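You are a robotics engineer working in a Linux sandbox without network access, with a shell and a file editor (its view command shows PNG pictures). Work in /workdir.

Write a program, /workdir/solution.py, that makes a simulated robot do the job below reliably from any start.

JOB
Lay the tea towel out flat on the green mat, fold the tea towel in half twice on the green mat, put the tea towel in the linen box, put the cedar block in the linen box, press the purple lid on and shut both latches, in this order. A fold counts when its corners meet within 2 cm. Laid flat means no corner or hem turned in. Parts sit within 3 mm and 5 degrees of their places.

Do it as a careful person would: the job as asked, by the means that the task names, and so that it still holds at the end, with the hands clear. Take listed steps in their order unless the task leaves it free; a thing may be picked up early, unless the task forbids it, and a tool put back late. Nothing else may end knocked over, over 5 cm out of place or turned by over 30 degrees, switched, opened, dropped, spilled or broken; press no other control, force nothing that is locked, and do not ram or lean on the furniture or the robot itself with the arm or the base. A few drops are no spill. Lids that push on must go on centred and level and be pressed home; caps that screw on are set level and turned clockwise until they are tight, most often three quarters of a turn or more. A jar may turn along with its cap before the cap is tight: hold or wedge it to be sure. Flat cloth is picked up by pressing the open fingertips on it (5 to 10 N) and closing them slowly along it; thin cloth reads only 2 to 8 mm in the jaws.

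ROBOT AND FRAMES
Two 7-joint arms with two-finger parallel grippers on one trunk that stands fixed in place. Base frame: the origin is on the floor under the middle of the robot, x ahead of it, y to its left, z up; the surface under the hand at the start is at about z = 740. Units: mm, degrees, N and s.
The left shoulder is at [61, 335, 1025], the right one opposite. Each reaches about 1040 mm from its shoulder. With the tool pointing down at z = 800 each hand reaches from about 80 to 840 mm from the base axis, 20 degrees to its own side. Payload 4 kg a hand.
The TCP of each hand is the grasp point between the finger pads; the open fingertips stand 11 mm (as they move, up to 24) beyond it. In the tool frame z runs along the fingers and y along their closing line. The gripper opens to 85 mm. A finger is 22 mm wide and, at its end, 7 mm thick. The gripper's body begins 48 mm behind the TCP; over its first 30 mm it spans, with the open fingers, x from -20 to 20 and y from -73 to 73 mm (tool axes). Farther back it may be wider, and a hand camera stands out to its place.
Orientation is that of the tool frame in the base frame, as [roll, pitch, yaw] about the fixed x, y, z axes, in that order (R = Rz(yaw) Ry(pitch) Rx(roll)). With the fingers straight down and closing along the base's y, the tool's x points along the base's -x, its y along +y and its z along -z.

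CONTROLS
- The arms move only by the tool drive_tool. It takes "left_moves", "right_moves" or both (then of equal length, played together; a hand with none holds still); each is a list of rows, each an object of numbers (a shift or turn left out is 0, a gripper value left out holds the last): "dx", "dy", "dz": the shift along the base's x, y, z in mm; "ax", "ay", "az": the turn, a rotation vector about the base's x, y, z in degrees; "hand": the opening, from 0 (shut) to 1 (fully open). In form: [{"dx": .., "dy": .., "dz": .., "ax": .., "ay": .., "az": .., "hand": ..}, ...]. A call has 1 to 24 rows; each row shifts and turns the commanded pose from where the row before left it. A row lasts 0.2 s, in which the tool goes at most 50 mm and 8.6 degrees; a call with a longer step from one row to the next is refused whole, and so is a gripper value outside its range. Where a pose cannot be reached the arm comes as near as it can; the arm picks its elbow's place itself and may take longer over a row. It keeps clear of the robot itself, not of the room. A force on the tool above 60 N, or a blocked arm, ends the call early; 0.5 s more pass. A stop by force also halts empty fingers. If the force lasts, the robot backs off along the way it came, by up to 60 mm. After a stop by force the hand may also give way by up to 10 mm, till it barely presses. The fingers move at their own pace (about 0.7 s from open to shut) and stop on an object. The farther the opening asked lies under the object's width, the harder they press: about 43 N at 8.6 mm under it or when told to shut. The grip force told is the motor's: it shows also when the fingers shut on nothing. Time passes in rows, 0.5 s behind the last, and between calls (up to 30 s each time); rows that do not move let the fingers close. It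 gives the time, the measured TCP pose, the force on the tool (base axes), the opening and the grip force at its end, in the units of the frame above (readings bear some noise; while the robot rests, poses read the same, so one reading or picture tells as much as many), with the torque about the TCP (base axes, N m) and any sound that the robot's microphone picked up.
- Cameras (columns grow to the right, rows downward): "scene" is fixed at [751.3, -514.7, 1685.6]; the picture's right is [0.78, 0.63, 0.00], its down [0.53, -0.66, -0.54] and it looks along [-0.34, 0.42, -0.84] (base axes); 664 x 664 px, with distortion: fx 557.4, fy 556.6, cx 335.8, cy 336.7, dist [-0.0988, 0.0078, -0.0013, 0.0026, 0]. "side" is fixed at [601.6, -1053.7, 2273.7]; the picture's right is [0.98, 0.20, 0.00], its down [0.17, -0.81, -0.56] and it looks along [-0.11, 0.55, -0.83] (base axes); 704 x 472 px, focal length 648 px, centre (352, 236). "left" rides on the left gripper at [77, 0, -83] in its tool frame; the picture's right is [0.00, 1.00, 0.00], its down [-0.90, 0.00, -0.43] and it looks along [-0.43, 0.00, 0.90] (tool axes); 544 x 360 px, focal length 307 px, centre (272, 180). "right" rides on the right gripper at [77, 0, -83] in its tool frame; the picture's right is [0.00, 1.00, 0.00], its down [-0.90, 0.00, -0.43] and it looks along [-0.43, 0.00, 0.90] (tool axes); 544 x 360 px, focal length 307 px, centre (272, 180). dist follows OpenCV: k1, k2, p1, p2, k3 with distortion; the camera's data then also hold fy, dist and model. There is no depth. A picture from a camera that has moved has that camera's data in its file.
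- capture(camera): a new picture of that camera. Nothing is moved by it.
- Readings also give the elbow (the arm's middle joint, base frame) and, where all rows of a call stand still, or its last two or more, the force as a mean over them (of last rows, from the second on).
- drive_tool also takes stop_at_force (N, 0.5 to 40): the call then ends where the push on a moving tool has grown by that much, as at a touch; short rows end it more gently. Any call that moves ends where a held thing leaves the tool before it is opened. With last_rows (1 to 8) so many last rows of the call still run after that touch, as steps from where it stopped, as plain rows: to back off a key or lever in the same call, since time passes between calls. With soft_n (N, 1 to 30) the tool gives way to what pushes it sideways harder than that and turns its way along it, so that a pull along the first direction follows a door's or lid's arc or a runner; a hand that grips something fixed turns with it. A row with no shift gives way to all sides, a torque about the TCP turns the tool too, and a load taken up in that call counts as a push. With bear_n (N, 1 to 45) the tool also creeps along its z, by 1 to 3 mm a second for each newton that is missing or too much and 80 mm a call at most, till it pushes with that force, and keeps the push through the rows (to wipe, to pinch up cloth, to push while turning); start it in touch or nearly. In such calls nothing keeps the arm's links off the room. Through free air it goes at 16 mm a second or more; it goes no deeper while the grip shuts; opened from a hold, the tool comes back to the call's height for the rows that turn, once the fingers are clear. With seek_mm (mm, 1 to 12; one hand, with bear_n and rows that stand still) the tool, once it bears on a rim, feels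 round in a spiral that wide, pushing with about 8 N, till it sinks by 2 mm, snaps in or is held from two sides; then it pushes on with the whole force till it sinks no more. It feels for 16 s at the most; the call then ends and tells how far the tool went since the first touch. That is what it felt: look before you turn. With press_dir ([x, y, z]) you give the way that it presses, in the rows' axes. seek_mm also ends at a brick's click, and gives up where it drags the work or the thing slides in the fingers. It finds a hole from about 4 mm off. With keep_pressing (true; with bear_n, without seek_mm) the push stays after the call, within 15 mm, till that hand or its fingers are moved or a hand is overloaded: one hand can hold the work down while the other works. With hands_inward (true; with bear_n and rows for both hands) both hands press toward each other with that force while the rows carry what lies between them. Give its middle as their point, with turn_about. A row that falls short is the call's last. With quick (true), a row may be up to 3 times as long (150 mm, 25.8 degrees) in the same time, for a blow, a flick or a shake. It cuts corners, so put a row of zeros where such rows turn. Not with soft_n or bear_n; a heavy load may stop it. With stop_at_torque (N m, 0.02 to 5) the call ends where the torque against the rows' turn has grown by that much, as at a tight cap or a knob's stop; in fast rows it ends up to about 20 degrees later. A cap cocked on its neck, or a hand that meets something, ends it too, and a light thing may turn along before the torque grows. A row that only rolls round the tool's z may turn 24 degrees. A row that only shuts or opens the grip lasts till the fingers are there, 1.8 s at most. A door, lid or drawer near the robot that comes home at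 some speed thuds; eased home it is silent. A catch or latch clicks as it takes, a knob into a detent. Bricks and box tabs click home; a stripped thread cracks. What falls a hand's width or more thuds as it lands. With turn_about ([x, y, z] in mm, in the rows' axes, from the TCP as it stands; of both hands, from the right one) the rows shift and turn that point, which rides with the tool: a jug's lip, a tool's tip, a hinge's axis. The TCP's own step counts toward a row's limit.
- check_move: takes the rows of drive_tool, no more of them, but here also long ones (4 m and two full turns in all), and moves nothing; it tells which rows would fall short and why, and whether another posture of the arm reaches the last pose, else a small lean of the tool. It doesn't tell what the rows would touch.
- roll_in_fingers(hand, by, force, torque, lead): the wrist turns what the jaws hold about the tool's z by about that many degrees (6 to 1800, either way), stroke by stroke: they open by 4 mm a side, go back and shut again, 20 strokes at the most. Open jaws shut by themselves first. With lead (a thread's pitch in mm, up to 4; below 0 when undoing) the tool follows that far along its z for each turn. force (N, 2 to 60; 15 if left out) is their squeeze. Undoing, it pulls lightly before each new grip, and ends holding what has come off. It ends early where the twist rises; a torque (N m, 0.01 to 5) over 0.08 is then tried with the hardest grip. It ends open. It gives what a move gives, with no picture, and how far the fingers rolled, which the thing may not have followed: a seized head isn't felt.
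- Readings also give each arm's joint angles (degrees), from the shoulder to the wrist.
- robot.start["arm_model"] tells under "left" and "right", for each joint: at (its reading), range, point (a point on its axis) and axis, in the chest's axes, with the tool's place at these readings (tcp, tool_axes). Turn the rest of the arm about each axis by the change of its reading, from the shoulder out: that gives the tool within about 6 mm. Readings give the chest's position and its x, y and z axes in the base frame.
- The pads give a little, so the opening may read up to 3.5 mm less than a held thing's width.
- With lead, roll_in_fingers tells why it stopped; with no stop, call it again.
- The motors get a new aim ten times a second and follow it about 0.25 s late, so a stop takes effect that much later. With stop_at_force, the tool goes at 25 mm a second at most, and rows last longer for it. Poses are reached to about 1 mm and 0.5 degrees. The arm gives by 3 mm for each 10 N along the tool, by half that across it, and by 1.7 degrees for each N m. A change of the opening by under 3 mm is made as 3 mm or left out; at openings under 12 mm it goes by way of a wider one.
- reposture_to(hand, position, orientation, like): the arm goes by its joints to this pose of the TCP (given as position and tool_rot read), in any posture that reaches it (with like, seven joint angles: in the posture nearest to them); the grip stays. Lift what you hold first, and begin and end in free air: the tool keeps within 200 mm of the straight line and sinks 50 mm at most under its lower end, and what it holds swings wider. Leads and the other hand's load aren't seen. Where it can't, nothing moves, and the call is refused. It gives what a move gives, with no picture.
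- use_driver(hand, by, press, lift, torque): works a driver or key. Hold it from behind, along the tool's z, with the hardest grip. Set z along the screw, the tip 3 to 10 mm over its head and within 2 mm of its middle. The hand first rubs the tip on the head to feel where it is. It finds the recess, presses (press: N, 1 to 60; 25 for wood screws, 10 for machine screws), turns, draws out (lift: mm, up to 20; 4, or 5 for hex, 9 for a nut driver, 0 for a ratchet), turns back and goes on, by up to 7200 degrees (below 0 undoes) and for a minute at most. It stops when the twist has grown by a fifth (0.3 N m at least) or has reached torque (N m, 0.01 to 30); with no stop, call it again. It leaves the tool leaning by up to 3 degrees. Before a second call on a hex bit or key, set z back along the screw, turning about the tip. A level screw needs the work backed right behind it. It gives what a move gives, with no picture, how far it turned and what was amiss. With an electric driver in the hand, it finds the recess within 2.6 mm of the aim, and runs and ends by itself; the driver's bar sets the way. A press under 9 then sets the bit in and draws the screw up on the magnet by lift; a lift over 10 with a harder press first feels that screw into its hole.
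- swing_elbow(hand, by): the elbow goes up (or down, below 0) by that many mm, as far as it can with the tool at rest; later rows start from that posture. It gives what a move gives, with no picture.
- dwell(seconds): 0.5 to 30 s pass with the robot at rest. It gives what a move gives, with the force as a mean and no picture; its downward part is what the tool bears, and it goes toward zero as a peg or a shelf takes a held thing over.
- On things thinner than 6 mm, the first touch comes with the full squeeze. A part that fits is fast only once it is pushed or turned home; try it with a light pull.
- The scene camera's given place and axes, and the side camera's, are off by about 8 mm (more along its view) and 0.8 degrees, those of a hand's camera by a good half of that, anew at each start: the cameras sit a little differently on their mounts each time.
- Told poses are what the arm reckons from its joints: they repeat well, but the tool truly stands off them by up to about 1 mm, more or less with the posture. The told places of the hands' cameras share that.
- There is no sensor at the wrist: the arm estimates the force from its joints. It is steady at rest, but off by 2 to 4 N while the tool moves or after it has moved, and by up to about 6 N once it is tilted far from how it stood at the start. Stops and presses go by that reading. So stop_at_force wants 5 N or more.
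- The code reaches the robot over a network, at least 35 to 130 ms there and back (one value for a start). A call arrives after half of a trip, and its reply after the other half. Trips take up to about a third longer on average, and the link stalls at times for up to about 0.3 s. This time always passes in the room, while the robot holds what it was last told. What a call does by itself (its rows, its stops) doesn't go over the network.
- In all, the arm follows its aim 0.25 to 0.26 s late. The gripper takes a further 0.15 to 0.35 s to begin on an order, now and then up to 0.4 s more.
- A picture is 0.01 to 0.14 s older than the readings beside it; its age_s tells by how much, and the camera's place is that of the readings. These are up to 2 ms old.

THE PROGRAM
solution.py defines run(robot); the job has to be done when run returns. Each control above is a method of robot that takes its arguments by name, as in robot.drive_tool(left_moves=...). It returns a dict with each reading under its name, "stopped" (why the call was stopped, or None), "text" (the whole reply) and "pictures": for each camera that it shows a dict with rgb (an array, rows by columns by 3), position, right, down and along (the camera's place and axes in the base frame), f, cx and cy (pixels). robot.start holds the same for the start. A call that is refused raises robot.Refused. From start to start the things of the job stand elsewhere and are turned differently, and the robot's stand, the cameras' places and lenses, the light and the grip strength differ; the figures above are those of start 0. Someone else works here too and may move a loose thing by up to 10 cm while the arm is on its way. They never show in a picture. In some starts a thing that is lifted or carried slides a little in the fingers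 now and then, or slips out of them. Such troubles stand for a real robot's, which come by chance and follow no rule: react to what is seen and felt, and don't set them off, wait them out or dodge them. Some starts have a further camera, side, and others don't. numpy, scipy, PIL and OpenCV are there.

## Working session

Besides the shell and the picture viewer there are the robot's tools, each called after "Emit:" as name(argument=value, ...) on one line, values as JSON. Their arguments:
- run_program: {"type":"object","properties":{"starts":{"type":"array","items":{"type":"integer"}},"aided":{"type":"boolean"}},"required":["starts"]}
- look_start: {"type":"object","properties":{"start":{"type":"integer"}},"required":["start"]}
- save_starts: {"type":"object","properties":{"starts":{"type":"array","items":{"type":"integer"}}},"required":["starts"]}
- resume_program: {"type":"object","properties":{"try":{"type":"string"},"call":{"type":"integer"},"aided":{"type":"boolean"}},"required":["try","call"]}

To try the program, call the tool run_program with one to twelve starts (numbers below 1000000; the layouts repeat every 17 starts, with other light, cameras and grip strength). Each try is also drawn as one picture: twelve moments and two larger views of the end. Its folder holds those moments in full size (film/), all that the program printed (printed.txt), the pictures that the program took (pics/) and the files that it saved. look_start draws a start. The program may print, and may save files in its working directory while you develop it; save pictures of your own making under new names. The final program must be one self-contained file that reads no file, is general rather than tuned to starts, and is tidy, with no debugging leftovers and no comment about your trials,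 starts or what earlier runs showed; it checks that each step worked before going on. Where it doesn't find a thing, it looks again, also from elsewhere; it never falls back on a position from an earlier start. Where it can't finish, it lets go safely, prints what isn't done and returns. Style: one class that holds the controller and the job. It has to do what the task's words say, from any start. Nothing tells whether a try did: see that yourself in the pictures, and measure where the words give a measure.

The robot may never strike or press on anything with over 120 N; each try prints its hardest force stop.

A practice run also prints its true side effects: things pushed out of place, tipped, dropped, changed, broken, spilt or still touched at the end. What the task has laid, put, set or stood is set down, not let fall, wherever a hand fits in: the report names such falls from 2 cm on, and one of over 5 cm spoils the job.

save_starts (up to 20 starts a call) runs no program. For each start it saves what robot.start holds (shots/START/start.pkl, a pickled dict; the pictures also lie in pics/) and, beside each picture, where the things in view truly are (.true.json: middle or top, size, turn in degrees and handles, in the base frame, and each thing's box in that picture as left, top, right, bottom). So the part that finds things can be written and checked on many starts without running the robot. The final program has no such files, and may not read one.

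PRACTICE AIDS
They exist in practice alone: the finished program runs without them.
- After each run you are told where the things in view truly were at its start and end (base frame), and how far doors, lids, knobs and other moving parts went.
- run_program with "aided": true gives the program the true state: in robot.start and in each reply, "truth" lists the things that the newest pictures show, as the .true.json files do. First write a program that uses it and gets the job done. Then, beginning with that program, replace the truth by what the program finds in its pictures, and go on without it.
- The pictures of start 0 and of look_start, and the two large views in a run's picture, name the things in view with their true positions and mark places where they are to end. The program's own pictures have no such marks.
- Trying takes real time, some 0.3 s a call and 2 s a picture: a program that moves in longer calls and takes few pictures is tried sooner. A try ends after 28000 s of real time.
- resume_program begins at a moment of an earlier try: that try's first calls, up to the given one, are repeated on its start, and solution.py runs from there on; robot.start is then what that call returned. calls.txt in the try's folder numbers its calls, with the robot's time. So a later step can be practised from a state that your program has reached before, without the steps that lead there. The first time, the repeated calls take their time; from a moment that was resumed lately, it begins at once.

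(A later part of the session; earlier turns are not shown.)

Emit:
run_program(starts=[155,156,157,158,159,160,161,162,163,164,165,166], aided=false)

```text
start 155: the program ran to its end; ended at 1029 s after 493 calls; force stops 0; side effects: none; picture: runs/084_start155/film.png
truly, at the start (base frame, mm): tea towel middle [727.0, -22.0, 760.0], its own corners [[772.0, 92.0, 742.0], [671.0, -14.0, 742.0], [683.0, -144.0, 741.0], [844.0, 28.0, 741.0]], 24% lying open; green mat top [440.0, 30.0, 743.0], turned -90.0 degrees; linen box top [475.0, -318.0, 744.0], turned 180.0 degrees; cedar block middle [697.0, 237.0, 749.0], turned -26.0 degrees; linen box lid middle [440.0, 388.0, 749.0], turned 180.0 degrees; pawn middle [445.0, 777.0, 760.0], turned -83.0 degrees; die middle [502.0, 777.0, 751.0], turned -85.0 degrees; linen box middle [475.0, -318.0, 775.0], turned 180.0 degrees; pawn middle [445.0, 833.0, 760.0], turned -97.0 degrees; counter tub middle [502.0, 833.0, 757.0], turned -92.0 degrees; linen box left latch middle [638.0, -318.0, 784.0], turned to 118.0 degrees (shut 0.0, open 120.0); dice shaker middle [565.0, 777.0, 760.0], turned -87.0 degrees; tennis ball middle [699.0, -259.0, 778.0], turned 104.0 degrees; linen box right latch middle [312.0, -318.0, 784.0], turned to 118.0 degrees (shut 0.0, open 120.0); counter tub middle [502.0, 889.0, 757.0], turned -93.0 degrees; card pack middle [562.0, 865.0, 761.0], turned -94.0 degrees
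truly, at the end (base frame, mm): tea towel middle [480.0, -315.0, 751.0], its own corners [[574.0, -246.0, 746.0], [571.0, -255.0, 760.0], [567.0, -272.0, 744.0], [573.0, -248.0, 744.0]], 25% lying open; green mat top [440.0, 30.0, 743.0], turned -90.0 degrees; linen box top [473.0, -317.0, 744.0], turned 178.0 degrees; cedar block middle [470.0, -317.0, 757.0], turned -55.0 degrees; linen box lid middle [473.0, -317.0, 807.0], turned 178.0 degrees; linen box right latch middle [328.0, -312.0, 806.0], turned to -0.0 degrees (shut 0.0, open 120.0); linen box middle [473.0, -317.0, 775.0], turned 178.0 degrees; linen box left latch middle [618.0, -321.0, 806.0], turned to -0.0 degrees (shut 0.0, open 120.0); yellow t-shirt middle [775.0, -584.0, 776.0], its own corners (two of the hem, then the upper outer ends) [[705.0, -586.0, 745.0], [763.0, -584.0, 745.0], [802.0, -681.0, 745.0], [714.0, -506.0, 750.0]], the middle of its top edge [881.0, -600.0, 746.0], 21% lying open; wash basket middle [780.0, -595.0, 777.0], turned -90.0 degrees
truly, parts that move: linen box left latch turns from 0 (shut) to 120 (open) degrees: 118 at the start, -0 to 118.6 on the way, -0 at the end; linen box right latch turns from 0 (shut) to 120 (open) degrees: 118 at the start, -0 to 119.2 on the way, -0 at the end
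The job is done.

start 156: the program ran to its end; ended at 492 s after 256 calls; force stops 0; side effects: none; picture: runs/084_start156/film.png
truly, at the start (base frame, mm): tea towel middle [712.0, -70.0, 765.0], its own corners [[715.0, 52.0, 742.0], [656.0, -86.0, 742.0], [730.0, -184.0, 741.0], [749.0, 6.0, 741.0]], 21% lying open; green mat top [390.0, -20.0, 743.0], turned -90.0 degrees; linen box top [425.0, -368.0, 744.0], turned -180.0 degrees; cedar block middle [678.0, 266.0, 749.0], turned -152.0 degrees; linen box lid middle [390.0, 338.0, 749.0], turned -180.0 degrees; linen box left latch middle [589.0, -368.0, 784.0], turned to 118.0 degrees (shut 0.0, open 120.0); linen box middle [425.0, -368.0, 775.0], turned -180.0 degrees; tennis ball middle [688.0, -258.0, 778.0], turned 61.0 degrees; ball dish middle [688.0, -258.0, 755.0], turned -119.0 degrees; linen box right latch middle [262.0, -368.0, 784.0], turned to 118.0 degrees (shut 0.0, open 120.0); yellow t-shirt middle [725.0, -634.0, 776.0], its own corners (two of the hem, then the upper outer ends) [[656.0, -636.0, 745.0], [713.0, -634.0, 745.0], [753.0, -731.0, 745.0], [665.0, -556.0, 750.0]], the middle of its top edge [832.0, -649.0, 746.0], 21% lying open; wash basket middle [730.0, -645.0, 777.0], turned -90.0 degrees
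truly, at the end (base frame, mm): tea towel middle [429.0, -356.0, 747.0], its own corners [[529.0, -293.0, 744.0], [519.0, -300.0, 744.0], [528.0, -308.0, 750.0], [528.0, -294.0, 750.0]], 27% lying open; green mat top [390.0, -20.0, 743.0], turned -90.0 degrees; linen box top [424.0, -368.0, 744.0], turned 180.0 degrees; cedar block middle [423.0, -368.0, 757.0], turned 117.0 degrees; linen box lid middle [424.0, -368.0, 807.0], turned 180.0 degrees; pawn middle [395.0, 727.0, 760.0], turned -83.0 degrees; die middle [452.0, 727.0, 751.0], turned -85.0 degrees; dice shaker middle [515.0, 727.0, 760.0], turned -87.0 degrees; counter tub middle [452.0, 783.0, 757.0], turned -92.0 degrees; pawn middle [395.0, 783.0, 760.0], turned -97.0 degrees; linen box middle [424.0, -368.0, 775.0], turned 180.0 degrees; card pack middle [512.0, 815.0, 761.0], turned -94.0 degrees; linen box left latch middle [570.0, -368.0, 806.0], turned to -0.0 degrees (shut 0.0, open 120.0); linen box right latch middle [279.0, -368.0, 806.0], turned to -0.0 degrees (shut 0.0, open 120.0); counter tub middle [452.0, 839.0, 757.0], turned -93.0 degrees; yellow t-shirt middle [725.0, -634.0, 776.0], its own corners (two of the hem, then the upper outer ends) [[656.0, -636.0, 745.0], [713.0, -634.0, 745.0], [753.0, -731.0, 745.0], [665.0, -556.0, 750.0]], the middle of its top edge [832.0, -649.0, 746.0], 21% lying open
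truly, parts that move: linen box left latch turns from 0 (shut) to 120 (open) degrees: 118 at the start, -0 to 118.6 on the way, -0 at the end; linen box right latch turns from 0 (shut) to 120 (open) degrees: 118 at the start, -0 to 119.9 on the way, -0 at the end
The job is done.

start 157: the program ran to its end; ended at 511 s after 259 calls; force stops 0; side effects: none; picture: runs/084_start157/film.png
truly, at the start (base frame, mm): tea towel middle [728.0, 49.0, 762.0], its own corners [[764.0, 155.0, 741.0], [674.0, 38.0, 742.0], [698.0, -61.0, 741.0], [778.0, 96.0, 742.0]], 18% lying open; green mat top [390.0, 30.0, 743.0], turned -90.0 degrees; linen box top [425.0, -318.0, 744.0], turned 180.0 degrees; cedar block middle [720.0, 334.0, 749.0], turned -77.0 degrees; linen box lid middle [390.0, 388.0, 749.0], turned 180.0 degrees; linen box left latch middle [588.0, -318.0, 784.0], turned to 118.0 degrees (shut 0.0, open 120.0); linen box middle [425.0, -318.0, 775.0], turned 180.0 degrees; tennis ball middle [703.0, -185.0, 778.0], turned 106.0 degrees; ball dish middle [703.0, -185.0, 755.0], turned -74.0 degrees; linen box right latch middle [262.0, -318.0, 784.0], turned to 118.0 degrees (shut 0.0, open 120.0)
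truly, at the end (base frame, mm): tea towel middle [436.0, -312.0, 748.0], its own corners [[524.0, -248.0, 745.0], [525.0, -250.0, 744.0], [534.0, -255.0, 748.0], [536.0, -248.0, 745.0]], 27% lying open; green mat top [390.0, 30.0, 743.0], turned -90.0 degrees; linen box top [429.0, -319.0, 744.0], turned 179.0 degrees; cedar block middle [429.0, -318.0, 757.0], turned -61.0 degrees; linen box lid middle [429.0, -319.0, 807.0], turned 180.0 degrees; pawn middle [395.0, 777.0, 760.0], turned -83.0 degrees; die middle [452.0, 777.0, 751.0], turned -85.0 degrees; dice shaker middle [515.0, 777.0, 760.0], turned -87.0 degrees; counter tub middle [452.0, 833.0, 757.0], turned -92.0 degrees; pawn middle [395.0, 833.0, 760.0], turned -97.0 degrees; linen box middle [429.0, -319.0, 775.0], turned 179.0 degrees; card pack middle [512.0, 865.0, 761.0], turned -94.0 degrees; linen box left latch middle [575.0, -321.0, 806.0], turned to -0.0 degrees (shut 0.0, open 120.0); yellow t-shirt middle [725.0, -584.0, 776.0], its own corners (two of the hem, then the upper outer ends) [[655.0, -586.0, 745.0], [713.0, -584.0, 745.0], [752.0, -681.0, 745.0], [664.0, -506.0, 750.0]], the middle of its top edge [831.0, -600.0, 746.0], 21% lying open; linen box right latch middle [284.0, -318.0, 806.0], turned to -0.0 degrees (shut 0.0, open 120.0); counter tub middle [452.0, 889.0, 757.0], turned -93.0 degrees
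truly, parts that move: linen box left latch turns from 0 (shut) to 120 (open) degrees: 118 at the start, -0 to 119.1 on the way, -0 at the end; linen box right latch turns from 0 (shut) to 120 (open) degrees: 118 at the start, -0 to 119.7 on the way, -0 at the end
The job is done.

start 158: the program ran to its end; ended at 938 s after 467 calls; force stops 1, the hardest at 65 N; side effects: none; picture: runs/084_start158/film.png
truly, at the start (base frame, mm): tea towel middle [771.0, -15.0, 762.0], its own corners [[732.0, 114.0, 742.0], [717.0, -35.0, 741.0], [834.0, -85.0, 741.0], [838.0, 52.0, 741.0]], 23% lying open; green mat top [490.0, 30.0, 743.0], turned -90.0 degrees; linen box top [525.0, -318.0, 744.0], turned 180.0 degrees; cedar block middle [746.0, 441.0, 749.0], turned -73.0 degrees; linen box lid middle [490.0, 388.0, 749.0], turned 180.0 degrees; linen box right latch middle [362.0, -318.0, 784.0], turned to 118.0 degrees (shut 0.0, open 120.0); linen box middle [525.0, -318.0, 775.0], turned 180.0 degrees; linen box left latch middle [688.0, -318.0, 784.0], turned to 118.0 degrees (shut 0.0, open 120.0); tennis ball middle [750.0, -274.0, 778.0], turned 108.0 degrees; ball dish middle [750.0, -274.0, 755.0], turned -72.0 degrees
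truly, at the end (base frame, mm): tea towel middle [538.0, -309.0, 747.0], its own corners [[632.0, -249.0, 752.0], [636.0, -256.0, 747.0], [627.0, -262.0, 769.0], [631.0, -249.0, 763.0]], 27% lying open; green mat top [490.0, 30.0, 743.0], turned -90.0 degrees; linen box top [525.0, -317.0, 744.0], turned 179.0 degrees; cedar block middle [524.0, -318.0, 756.0], turned -55.0 degrees; linen box lid middle [525.0, -317.0, 807.0], turned 179.0 degrees; pawn middle [495.0, 777.0, 760.0], turned -83.0 degrees; die middle [552.0, 777.0, 751.0], turned -85.0 degrees; pawn middle [495.0, 833.0, 760.0], turned -97.0 degrees; linen box right latch middle [379.0, -315.0, 806.0], turned to -0.0 degrees (shut 0.0, open 120.0); dice shaker middle [615.0, 777.0, 760.0], turned -87.0 degrees; counter tub middle [552.0, 833.0, 757.0], turned -92.0 degrees; linen box middle [525.0, -317.0, 775.0], turned 179.0 degrees; counter tub middle [552.0, 889.0, 757.0], turned -93.0 degrees; card pack middle [612.0, 865.0, 761.0], turned -94.0 degrees; linen box left latch middle [670.0, -319.0, 806.0], turned to -0.0 degrees (shut 0.0, open 120.0); die middle [552.0, 945.0, 751.0], turned -84.0 degrees
truly, parts that move: linen box right latch turns from 0 (shut) to 120 (open) degrees: 118 at the start, -0 to 120 on the way, -0 at the end; linen box left latch turns from 0 (shut) to 120 (open) degrees: 118 at the start, -0 to 118.6 on the way, -0 at the end
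The job is done.

start 159: the program ran to its end; ended at 823 s after 436 calls; force stops 0; side effects: none; picture: runs/084_start159/film.png
truly, at the start (base frame, mm): tea towel middle [680.0, -46.0, 761.0], its own corners [[730.0, 59.0, 742.0], [624.0, -48.0, 741.0], [655.0, -152.0, 741.0], [780.0, -15.0, 741.0]], 22% lying open; green mat top [390.0, -20.0, 743.0], turned -90.0 degrees; linen box top [425.0, -368.0, 744.0], turned -180.0 degrees; cedar block middle [782.0, 122.0, 749.0], turned 177.0 degrees; linen box lid middle [390.0, 338.0, 749.0], turned -180.0 degrees; linen box middle [425.0, -368.0, 775.0], turned -180.0 degrees; linen box left latch middle [589.0, -368.0, 784.0], turned to 118.0 degrees (shut 0.0, open 120.0); tennis ball middle [650.0, -253.0, 778.0], turned 85.0 degrees; ball dish middle [650.0, -253.0, 755.0], turned -95.0 degrees; linen box right latch middle [262.0, -368.0, 784.0], turned to 118.0 degrees (shut 0.0, open 120.0)
truly, at the end (base frame, mm): tea towel middle [438.0, -365.0, 747.0], its own corners [[530.0, -299.0, 749.0], [531.0, -304.0, 744.0], [527.0, -306.0, 751.0], [530.0, -296.0, 751.0]], 27% lying open; green mat top [390.0, -20.0, 743.0], turned -90.0 degrees; linen box top [424.0, -366.0, 744.0], turned 180.0 degrees; cedar block middle [422.0, -365.0, 756.0], turned 117.0 degrees; linen box lid middle [424.0, -366.0, 807.0], turned 180.0 degrees; pawn middle [395.0, 727.0, 760.0], turned -83.0 degrees; die middle [452.0, 727.0, 751.0], turned -85.0 degrees; dice shaker middle [515.0, 727.0, 760.0], turned -87.0 degrees; counter tub middle [452.0, 783.0, 757.0], turned -92.0 degrees; pawn middle [395.0, 783.0, 760.0], turned -97.0 degrees; linen box middle [424.0, -366.0, 775.0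], turned 180.0 degrees; card pack middle [512.0, 815.0, 761.0], turned -94.0 degrees; linen box left latch middle [569.0, -367.0, 806.0], turned to -0.0 degrees (shut 0.0, open 120.0); linen box right latch middle [278.0, -366.0, 806.0], turned to -0.0 degrees (shut 0.0, open 120.0); counter tub middle [452.0, 839.0, 757.0], turned -93.0 degrees; yellow t-shirt middle [725.0, -634.0, 776.0], its own corners (two of the hem, then the upper outer ends) [[656.0, -636.0, 745.0], [713.0, -634.0, 745.0], [753.0, -731.0, 745.0], [665.0, -556.0, 750.0]], the middle of its top edge [832.0, -649.0, 746.0], 21% lying open
truly, parts that move: linen box left latch turns from 0 (shut) to 120 (open) degrees: 118 at the start, -0 to 118.8 on the way, -0 at the end; linen box right latch turns from 0 (shut) to 120 (open) degrees: 118 at the start, -0 to 120 on the way, -0 at the end; games box right latch turns from 0 (shut) to 120 (open) degrees: 118 at the start, 118 to 118 on the way, 118 at the end
The job is done.

start 160: the program ran to its end; ended at 1447 s after 699 calls; force stops 0; side effects: none; picture: runs/084_start160/film.png
truly, at the start (base frame, mm): tea towel middle [682.0, -51.0, 761.0], its own corners [[666.0, 73.0, 742.0], [637.0, -73.0, 741.0], [721.0, -180.0, 741.0], [779.0, 17.0, 741.0]], 25% lying open; green mat top [390.0, -20.0, 743.0], turned -90.0 degrees; linen box top [425.0, -368.0, 744.0], turned -180.0 degrees; cedar block middle [571.0, 340.0, 749.0], turned -98.0 degrees; linen box lid middle [390.0, 338.0, 749.0], turned -180.0 degrees; linen box middle [425.0, -368.0, 775.0], turned -180.0 degrees; linen box left latch middle [589.0, -368.0, 784.0], turned to 118.0 degrees (shut 0.0, open 120.0); tennis ball middle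 [667.0, -262.0, 778.0], turned 104.0 degrees; ball dish middle [667.0, -262.0, 755.0], turned -76.0 degrees; linen box right latch middle [262.0, -368.0, 784.0], turned to 118.0 degrees (shut 0.0, open 120.0)
truly, at the end (base frame, mm): tea towel middle [440.0, -354.0, 748.0], its own corners [[530.0, -292.0, 744.0], [530.0, -308.0, 748.0], [529.0, -295.0, 752.0], [527.0, -287.0, 746.0]], 27% lying open; green mat top [390.0, -20.0, 743.0], turned -90.0 degrees; linen box top [424.0, -367.0, 744.0], turned 180.0 degrees; cedar block middle [420.0, -367.0, 757.0], turned 117.0 degrees; linen box lid middle [424.0, -367.0, 807.0], turned 180.0 degrees; linen box middle [424.0, -367.0, 775.0], turned 180.0 degrees; linen box left latch middle [569.0, -368.0, 806.0], turned to -0.0 degrees (shut 0.0, open 120.0); linen box right latch middle [279.0, -365.0, 806.0], turned to -0.0 degrees (shut 0.0, open 120.0); yellow t-shirt middle [725.0, -634.0, 776.0], its own corners (two of the hem, then the upper outer ends) [[656.0, -636.0, 745.0], [713.0, -634.0, 745.0], [753.0, -731.0, 745.0], [665.0, -556.0, 750.0]], the middle of its top edge [832.0, -649.0, 746.0], 21% lying open; wooden insert middle [635.0, 795.0, 759.0], turned -91.0 degrees; wash basket middle [730.0, -645.0, 777.0], turned -90.0 degrees
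truly, parts that move: linen box left latch turns from 0 (shut) to 120 (open) degrees: 118 at the start, -0 to 118.6 on the way, -0 at the end; linen box right latch turns from 0 (shut) to 120 (open) degrees: 118 at the start, -0 to 120 on the way, -0 at the end
The job is done.

start 161: the program ran to its end; ended at 668 s after 342 calls; force stops 0; side effects: none; picture: runs/084_start161/film.png
truly, at the start (base frame, mm): tea towel middle [728.0, -6.0, 761.0], its own corners [[729.0, 116.0, 741.0], [679.0, -24.0, 741.0], [741.0, -135.0, 741.0], [809.0, 41.0, 741.0]], 24% lying open; green mat top [440.0, -20.0, 743.0], turned -90.0 degrees; linen box top [475.0, -368.0, 744.0], turned -180.0 degrees; cedar block middle [841.0, 236.0, 749.0], turned 114.0 degrees; linen box lid middle [440.0, 338.0, 749.0], turned -180.0 degrees; linen box middle [475.0, -368.0, 775.0], turned -180.0 degrees; linen box left latch middle [639.0, -368.0, 784.0], turned to 118.0 degrees (shut 0.0, open 120.0); linen box right latch middle [312.0, -368.0, 784.0], turned to 118.0 degrees (shut 0.0, open 120.0); pawn middle [445.0, 727.0, 760.0], turned -83.0 degrees; tennis ball middle [744.0, -257.0, 778.0], turned 91.0 degrees; ball dish middle [744.0, -257.0, 755.0], turned -89.0 degrees; die middle [502.0, 727.0, 751.0], turned -85.0 degrees; pawn middle [445.0, 783.0, 760.0], turned -97.0 degrees; counter tub middle [502.0, 783.0, 757.0], turned -92.0 degrees; dice shaker middle [565.0, 727.0, 760.0], turned -87.0 degrees; counter tub middle [502.0, 839.0, 757.0], turned -93.0 degrees
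truly, at the end (base frame, mm): tea towel middle [479.0, -352.0, 748.0], its own corners [[560.0, -293.0, 746.0], [574.0, -298.0, 747.0], [573.0, -299.0, 753.0], [572.0, -294.0, 751.0]], 25% lying open; green mat top [440.0, -20.0, 743.0], turned -90.0 degrees; linen box top [474.0, -367.0, 744.0], turned 180.0 degrees; cedar block middle [474.0, -367.0, 757.0], turned 29.0 degrees; linen box lid middle [474.0, -367.0, 807.0], turned 179.0 degrees; pawn middle [445.0, 727.0, 760.0], turned -83.0 degrees; die middle [502.0, 727.0, 751.0], turned -85.0 degrees; pawn middle [445.0, 783.0, 760.0], turned -97.0 degrees; dice shaker middle [565.0, 727.0, 760.0], turned -87.0 degrees; counter tub middle [502.0, 783.0, 757.0], turned -92.0 degrees; linen box right latch middle [329.0, -366.0, 806.0], turned to -0.0 degrees (shut 0.0, open 120.0); linen box middle [474.0, -367.0, 775.0], turned 180.0 degrees; card pack middle [562.0, 815.0, 761.0], turned -94.0 degrees; counter tub middle [502.0, 839.0, 757.0], turned -93.0 degrees; linen box left latch middle [620.0, -368.0, 806.0], turned to -0.0 degrees (shut 0.0, open 120.0); die middle [502.0, 895.0, 751.0], turned -84.0 degrees
truly, parts that move: linen box left latch turns from 0 (shut) to 120 (open) degrees: 118 at the start, -0 to 118.7 on the way, -0 at the end; linen box right latch turns from 0 (shut) to 120 (open) degrees: 118 at the start, -0 to 119.9 on the way, -0 at the end
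The job is done.

start 162: the program ran to its end; ended at 582 s after 290 calls; force stops 0; side effects: none; picture: runs/084_start162/film.png
truly, at the start (base frame, mm): tea towel middle [687.0, -49.0, 761.0], its own corners [[744.0, 52.0, 742.0], [634.0, -41.0, 741.0], [675.0, -171.0, 741.0], [787.0, -7.0, 741.0]], 25% lying open; green mat top [390.0, -20.0, 743.0], turned -90.0 degrees; linen box top [425.0, -368.0, 744.0], turned 180.0 degrees; cedar block middle [697.0, 321.0, 749.0], turned -44.0 degrees; linen box lid middle [390.0, 338.0, 749.0], turned 180.0 degrees; linen box left latch middle [588.0, -368.0, 784.0], turned to 118.0 degrees (shut 0.0, open 120.0); tennis ball middle [663.0, -299.0, 778.0], turned 114.0 degrees; linen box middle [425.0, -368.0, 775.0], turned 180.0 degrees; ball dish middle [663.0, -299.0, 755.0], turned -66.0 degrees; pawn middle [395.0, 727.0, 760.0], turned -83.0 degrees; die middle [452.0, 727.0, 751.0], turned -85.0 degrees; pawn middle [395.0, 783.0, 760.0], turned -97.0 degrees; linen box right latch middle [262.0, -368.0, 784.0], turned to 118.0 degrees (shut 0.0, open 120.0); dice shaker middle [515.0, 727.0, 760.0], turned -87.0 degrees; counter tub middle [452.0, 783.0, 757.0], turned -92.0 degrees; counter tub middle [452.0, 839.0, 757.0], turned -93.0 degrees
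truly, at the end (base frame, mm): tea towel middle [440.0, -355.0, 747.0], its own corners [[537.0, -299.0, 745.0], [535.0, -299.0, 744.0], [536.0, -306.0, 749.0], [536.0, -298.0, 747.0]], 26% lying open; green mat top [390.0, -20.0, 743.0], turned -90.0 degrees; linen box top [424.0, -367.0, 744.0], turned 178.0 degrees; cedar block middle [423.0, -368.0, 756.0], turned -69.0 degrees; linen box lid middle [424.0, -367.0, 807.0], turned 178.0 degrees; dice shaker middle [515.0, 727.0, 760.0], turned -87.0 degrees; linen box middle [424.0, -367.0, 775.0], turned 178.0 degrees; linen box left latch middle [570.0, -372.0, 806.0], turned to -0.0 degrees (shut 0.0, open 120.0); card pack middle [512.0, 815.0, 761.0], turned -94.0 degrees; linen box right latch middle [279.0, -362.0, 806.0], turned to -0.0 degrees (shut 0.0, open 120.0); yellow t-shirt middle [725.0, -634.0, 776.0], its own corners (two of the hem, then the upper outer ends) [[655.0, -636.0, 745.0], [713.0, -634.0, 745.0], [752.0, -731.0, 745.0], [664.0, -556.0, 750.0]], the middle of its top edge [831.0, -650.0, 746.0], 21% lying open; wooden insert middle [635.0, 795.0, 759.0], turned -91.0 degrees; wash basket middle [730.0, -645.0, 777.0], turned -90.0 degrees; tennis ball middle [663.0, -299.0, 778.0], turned 114.0 degrees
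truly, parts that move: linen box left latch turns from 0 (shut) to 120 (open) degrees: 118 at the start, -0 to 118.8 on the way, -0 at the end; linen box right latch turns from 0 (shut) to 120 (open) degrees: 118 at the start, -0 to 120 on the way, -0 at the end
The job is done.

start 163: the program ran to its end; ended at 488 s after 255 calls; force stops 0; side effects: none; picture: runs/084_start163/film.png
truly, at the start (base frame, mm): tea towel middle [670.0, -5.0, 764.0], its own corners [[673.0, 114.0, 741.0], [617.0, -29.0, 741.0], [665.0, -136.0, 741.0], [753.0, 62.0, 741.0]], 24% lying open; green mat top [390.0, -20.0, 743.0], turned -90.0 degrees; linen box top [425.0, -368.0, 744.0], turned -180.0 degrees; cedar block middle [642.0, 279.0, 749.0], turned 56.0 degrees; linen box lid middle [390.0, 338.0, 749.0], turned -180.0 degrees; linen box middle [425.0, -368.0, 775.0], turned -180.0 degrees; linen box left latch middle [589.0, -368.0, 784.0], turned to 118.0 degrees (shut 0.0, open 120.0); tennis ball middle [672.0, -289.0, 778.0], turned 64.0 degrees; linen box right latch middle [262.0, -368.0, 784.0], turned to 118.0 degrees (shut 0.0, open 120.0); ball dish middle [672.0, -289.0, 755.0], turned -116.0 degrees
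truly, at the end (base frame, mm): tea towel middle [422.0, -364.0, 748.0], its own corners [[524.0, -308.0, 744.0], [512.0, -306.0, 744.0], [519.0, -314.0, 750.0], [524.0, -306.0, 746.0]], 26% lying open; green mat top [390.0, -20.0, 743.0], turned -90.0 degrees; linen box top [423.0, -367.0, 744.0], turned 178.0 degrees; cedar block middle [424.0, -366.0, 757.0], turned -64.0 degrees; linen box lid middle [423.0, -367.0, 807.0], turned 178.0 degrees; pawn middle [395.0, 727.0, 760.0], turned -83.0 degrees; die middle [452.0, 727.0, 751.0], turned -85.0 degrees; dice shaker middle [515.0, 727.0, 760.0], turned -87.0 degrees; counter tub middle [452.0, 783.0, 757.0], turned -92.0 degrees; pawn middle [395.0, 783.0, 760.0], turned -97.0 degrees; linen box middle [423.0, -367.0, 775.0], turned 178.0 degrees; card pack middle [512.0, 815.0, 761.0], turned -94.0 degrees; linen box left latch middle [569.0, -371.0, 806.0], turned to -0.0 degrees (shut 0.0, open 120.0); counter tub middle [452.0, 839.0, 757.0], turned -93.0 degrees; linen box right latch middle [278.0, -362.0, 806.0], turned to -0.0 degrees (shut 0.0, open 120.0); yellow t-shirt middle [725.0, -634.0, 776.0], its own corners (two of the hem, then the upper outer ends) [[656.0, -636.0, 745.0], [713.0, -634.0, 745.0], [753.0, -731.0, 745.0], [665.0, -556.0, 750.0]], the middle of its top edge [832.0, -649.0, 746.0], 21% lying open
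truly, parts that move: linen box left latch turns from 0 (shut) to 120 (open) degrees: 118 at the start, -0 to 118.7 on the way, -0 at the end; linen box right latch turns from 0 (shut) to 120 (open) degrees: 118 at the start, -0 to 119.8 on the way, -0 at the end
The job is done.

start 164: the program ran to its end; ended at 582 s after 305 calls; force stops 0; side effects: none; picture: runs/084_start164/film.png
truly, at the start (base frame, mm): tea towel middle [798.0, 42.0, 761.0], its own corners [[824.0, 157.0, 742.0], [753.0, 31.0, 741.0], [829.0, -72.0, 741.0], [903.0, 104.0, 741.0]], 22% lying open; green mat top [490.0, 30.0, 743.0], turned -90.0 degrees; linen box top [525.0, -318.0, 744.0], turned -180.0 degrees; cedar block middle [710.0, 304.0, 749.0], turned -112.0 degrees; linen box lid middle [490.0, 388.0, 749.0], turned -180.0 degrees; linen box right latch middle [362.0, -318.0, 784.0], turned to 118.0 degrees (shut 0.0, open 120.0); linen box middle [525.0, -318.0, 775.0], turned -180.0 degrees; linen box left latch middle [689.0, -318.0, 784.0], turned to 118.0 degrees (shut 0.0, open 120.0); tennis ball middle [760.0, -161.0, 778.0], turned 82.0 degrees; pawn middle [495.0, 777.0, 760.0], turned -83.0 degrees; ball dish middle [760.0, -161.0, 755.0], turned -98.0 degrees
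truly, at the end (base frame, mm): tea towel middle [542.0, -299.0, 748.0], its own corners [[622.0, -238.0, 745.0], [639.0, -251.0, 748.0], [633.0, -247.0, 762.0], [631.0, -239.0, 750.0]], 26% lying open; green mat top [490.0, 30.0, 743.0], turned -90.0 degrees; linen box top [526.0, -317.0, 744.0], turned 180.0 degrees; cedar block middle [525.0, -320.0, 756.0], turned 126.0 degrees; linen box lid middle [526.0, -317.0, 807.0], turned 180.0 degrees; pawn middle [495.0, 777.0, 760.0], turned -83.0 degrees; die middle [552.0, 777.0, 751.0], turned -85.0 degrees; pawn middle [495.0, 833.0, 760.0], turned -97.0 degrees; linen box right latch middle [380.0, -316.0, 806.0], turned to -0.0 degrees (shut 0.0, open 120.0); dice shaker middle [615.0, 777.0, 760.0], turned -87.0 degrees; counter tub middle [552.0, 833.0, 757.0], turned -92.0 degrees; linen box middle [526.0, -317.0, 775.0], turned 180.0 degrees; counter tub middle [552.0, 889.0, 757.0], turned -93.0 degrees; card pack middle [612.0, 865.0, 761.0], turned -94.0 degrees; linen box left latch middle [671.0, -317.0, 806.0], turned to -0.0 degrees (shut 0.0, open 120.0); die middle [552.0, 945.0, 751.0], turned -84.0 degrees
truly, parts that move: linen box right latch turns from 0 (shut) to 120 (open) degrees: 118 at the start, -0 to 120 on the way, -0 at the end; linen box left latch turns from 0 (shut) to 120 (open) degrees: 118 at the start, -0 to 118.7 on the way, -0 at the end
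The job is done.

start 165: the program ran to its end; ended at 913 s after 463 calls; force stops 0; side effects: none; picture: runs/084_start165/film.png
truly, at the start (base frame, mm): tea towel middle [658.0, 52.0, 763.0], its own corners [[638.0, 179.0, 742.0], [605.0, 30.0, 741.0], [683.0, -66.0, 741.0], [743.0, 110.0, 741.0]], 24% lying open; green mat top [390.0, 30.0, 743.0], turned -90.0 degrees; linen box top [425.0, -318.0, 744.0], turned -180.0 degrees; cedar block middle [586.0, 323.0, 749.0], turned -42.0 degrees; linen box lid middle [390.0, 388.0, 749.0], turned -180.0 degrees; linen box left latch middle [589.0, -318.0, 784.0], turned to 118.0 degrees (shut 0.0, open 120.0); tennis ball middle [676.0, -207.0, 778.0], turned 59.0 degrees; linen box middle [425.0, -318.0, 775.0], turned -180.0 degrees; ball dish middle [676.0, -207.0, 755.0], turned -121.0 degrees; linen box right latch middle [262.0, -318.0, 784.0], turned to 118.0 degrees (shut 0.0, open 120.0)
truly, at the end (base frame, mm): tea towel middle [436.0, -317.0, 748.0], its own corners [[533.0, -258.0, 745.0], [529.0, -262.0, 744.0], [514.0, -275.0, 779.0], [533.0, -252.0, 748.0]], 27% lying open; green mat top [390.0, 30.0, 743.0], turned -90.0 degrees; linen box top [428.0, -321.0, 744.0], turned 178.0 degrees; cedar block middle [427.0, -322.0, 757.0], turned -63.0 degrees; linen box lid middle [428.0, -321.0, 807.0], turned 178.0 degrees; pawn middle [395.0, 777.0, 760.0], turned -83.0 degrees; die middle [452.0, 777.0, 751.0], turned -85.0 degrees; dice shaker middle [515.0, 777.0, 760.0], turned -87.0 degrees; counter tub middle [452.0, 833.0, 757.0], turned -92.0 degrees; pawn middle [395.0, 833.0, 760.0], turned -97.0 degrees; linen box middle [428.0, -321.0, 775.0], turned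 178.0 degrees; card pack middle [512.0, 865.0, 761.0], turned -94.0 degrees; linen box left latch middle [573.0, -326.0, 806.0], turned to -0.0 degrees (shut 0.0, open 120.0); yellow t-shirt middle [725.0, -584.0, 776.0], its own corners (two of the hem, then the upper outer ends) [[656.0, -586.0, 745.0], [713.0, -584.0, 745.0], [753.0, -681.0, 745.0], [664.0, -506.0, 750.0]], the middle of its top edge [832.0, -599.0, 746.0], 21% lying open; linen box right latch middle [283.0, -316.0, 806.0], turned to -0.0 degrees (shut 0.0, open 120.0); counter tub middle [452.0, 889.0, 757.0], turned -93.0 degrees
truly, parts that move: linen box left latch turns from 0 (shut) to 120 (open) degrees: 118 at the start, -0 to 118.7 on the way, -0 at the end; linen box right latch turns from 0 (shut) to 120 (open) degrees: 118 at the start, -0 to 119.6 on the way, -0 at the end
The job is done.

start 166: the program ran to its end; ended at 625 s after 322 calls; force stops 0; side effects: none; picture: runs/084_start166/film.png
truly, at the start (base frame, mm): tea towel middle [646.0, -46.0, 760.0], its own corners [[657.0, 72.0, 742.0], [591.0, -55.0, 741.0], [674.0, -171.0, 741.0], [701.0, 28.0, 741.0]], 25% lying open; green mat top [390.0, -20.0, 743.0], turned -90.0 degrees; linen box top [425.0, -368.0, 744.0], turned 180.0 degrees; cedar block middle [726.0, 128.0, 749.0], turned -56.0 degrees; linen box lid middle [390.0, 338.0, 749.0], turned 180.0 degrees; linen box left latch middle [588.0, -368.0, 784.0], turned to 118.0 degrees (shut 0.0, open 120.0); linen box middle [425.0, -368.0, 775.0], turned 180.0 degrees; tennis ball middle [693.0, -223.0, 778.0], turned 79.0 degrees; ball dish middle [693.0, -223.0, 755.0], turned -101.0 degrees; linen box right latch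 middle [262.0, -368.0, 784.0], turned to 118.0 degrees (shut 0.0, open 120.0)
truly, at the end (base frame, mm): tea towel middle [439.0, -352.0, 748.0], its own corners [[536.0, -300.0, 746.0], [537.0, -304.0, 744.0], [538.0, -309.0, 753.0], [536.0, -299.0, 747.0]], 26% lying open; green mat top [390.0, -20.0, 743.0], turned -90.0 degrees; linen box top [423.0, -367.0, 744.0], turned 178.0 degrees; cedar block middle [422.0, -369.0, 757.0], turned -65.0 degrees; linen box lid middle [423.0, -367.0, 807.0], turned 179.0 degrees; pawn middle [395.0, 727.0, 760.0], turned -83.0 degrees; die middle [452.0, 727.0, 751.0], turned -85.0 degrees; dice shaker middle [515.0, 727.0, 760.0], turned -87.0 degrees; counter tub middle [452.0, 783.0, 757.0], turned -92.0 degrees; pawn middle [395.0, 783.0, 760.0], turned -97.0 degrees; linen box middle [423.0, -367.0, 775.0], turned 178.0 degrees; card pack middle [512.0, 815.0, 761.0], turned -94.0 degrees; linen box left latch middle [568.0, -371.0, 806.0], turned to -0.0 degrees (shut 0.0, open 120.0); counter tub middle [452.0, 839.0, 757.0], turned -93.0 degrees; linen box right latch middle [278.0, -363.0, 806.0], turned to -0.0 degrees (shut 0.0, open 120.0); yellow t-shirt middle [725.0, -634.0, 776.0], its own corners (two of the hem, then the upper outer ends) [[655.0, -636.0, 745.0], [713.0, -634.0, 745.0], [752.0, -731.0, 745.0], [664.0, -556.0, 750.0]], the middle of its top edge [831.0, -650.0, 746.0], 21% lying open
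truly, parts that move: linen box left latch turns from 0 (shut) to 120 (open) degrees: 118 at the start, -0 to 118.6 on the way, -0 at the end; linen box right latch turns from 0 (shut) to 120 (open) degrees: 118 at the start, -0 to 120 on the way, -0 at the end; games box right latch turns from 0 (shut) to 120 (open) degrees: 118 at the start, 118 to 118 on the way, 118 at the end
The job is done.
```

```bash
cd /workdir && ls src && wc -l src/*.py solution.py && for s in 155 158 160 164 165; do echo "== $s"; cat runs/084_start$s/printed.txt; done
```

```text
00_head.py
10_arms.py
20_eyes.py
30_mat.py
40_towelsee.py
50_cloth.py
52_spread.py
54_fold.py
60_things.py
70_pack.py
75_lid.py
80_job.py
    99 src/00_head.py
   164 src/10_arms.py
   134 src/20_eyes.py
    79 src/30_mat.py
   118 src/40_towelsee.py
   227 src/50_cloth.py
   302 src/52_spread.py
   196 src/54_fold.py
   136 src/60_things.py
    71 src/70_pack.py
   199 src/75_lid.py
    35 src/80_job.py
  1703 solution.py
  3463 total
== 155
The job is done.
== 158
The job is done.
== 160
The job is done.
== 164
The job is done.
== 165
The job is done.
```

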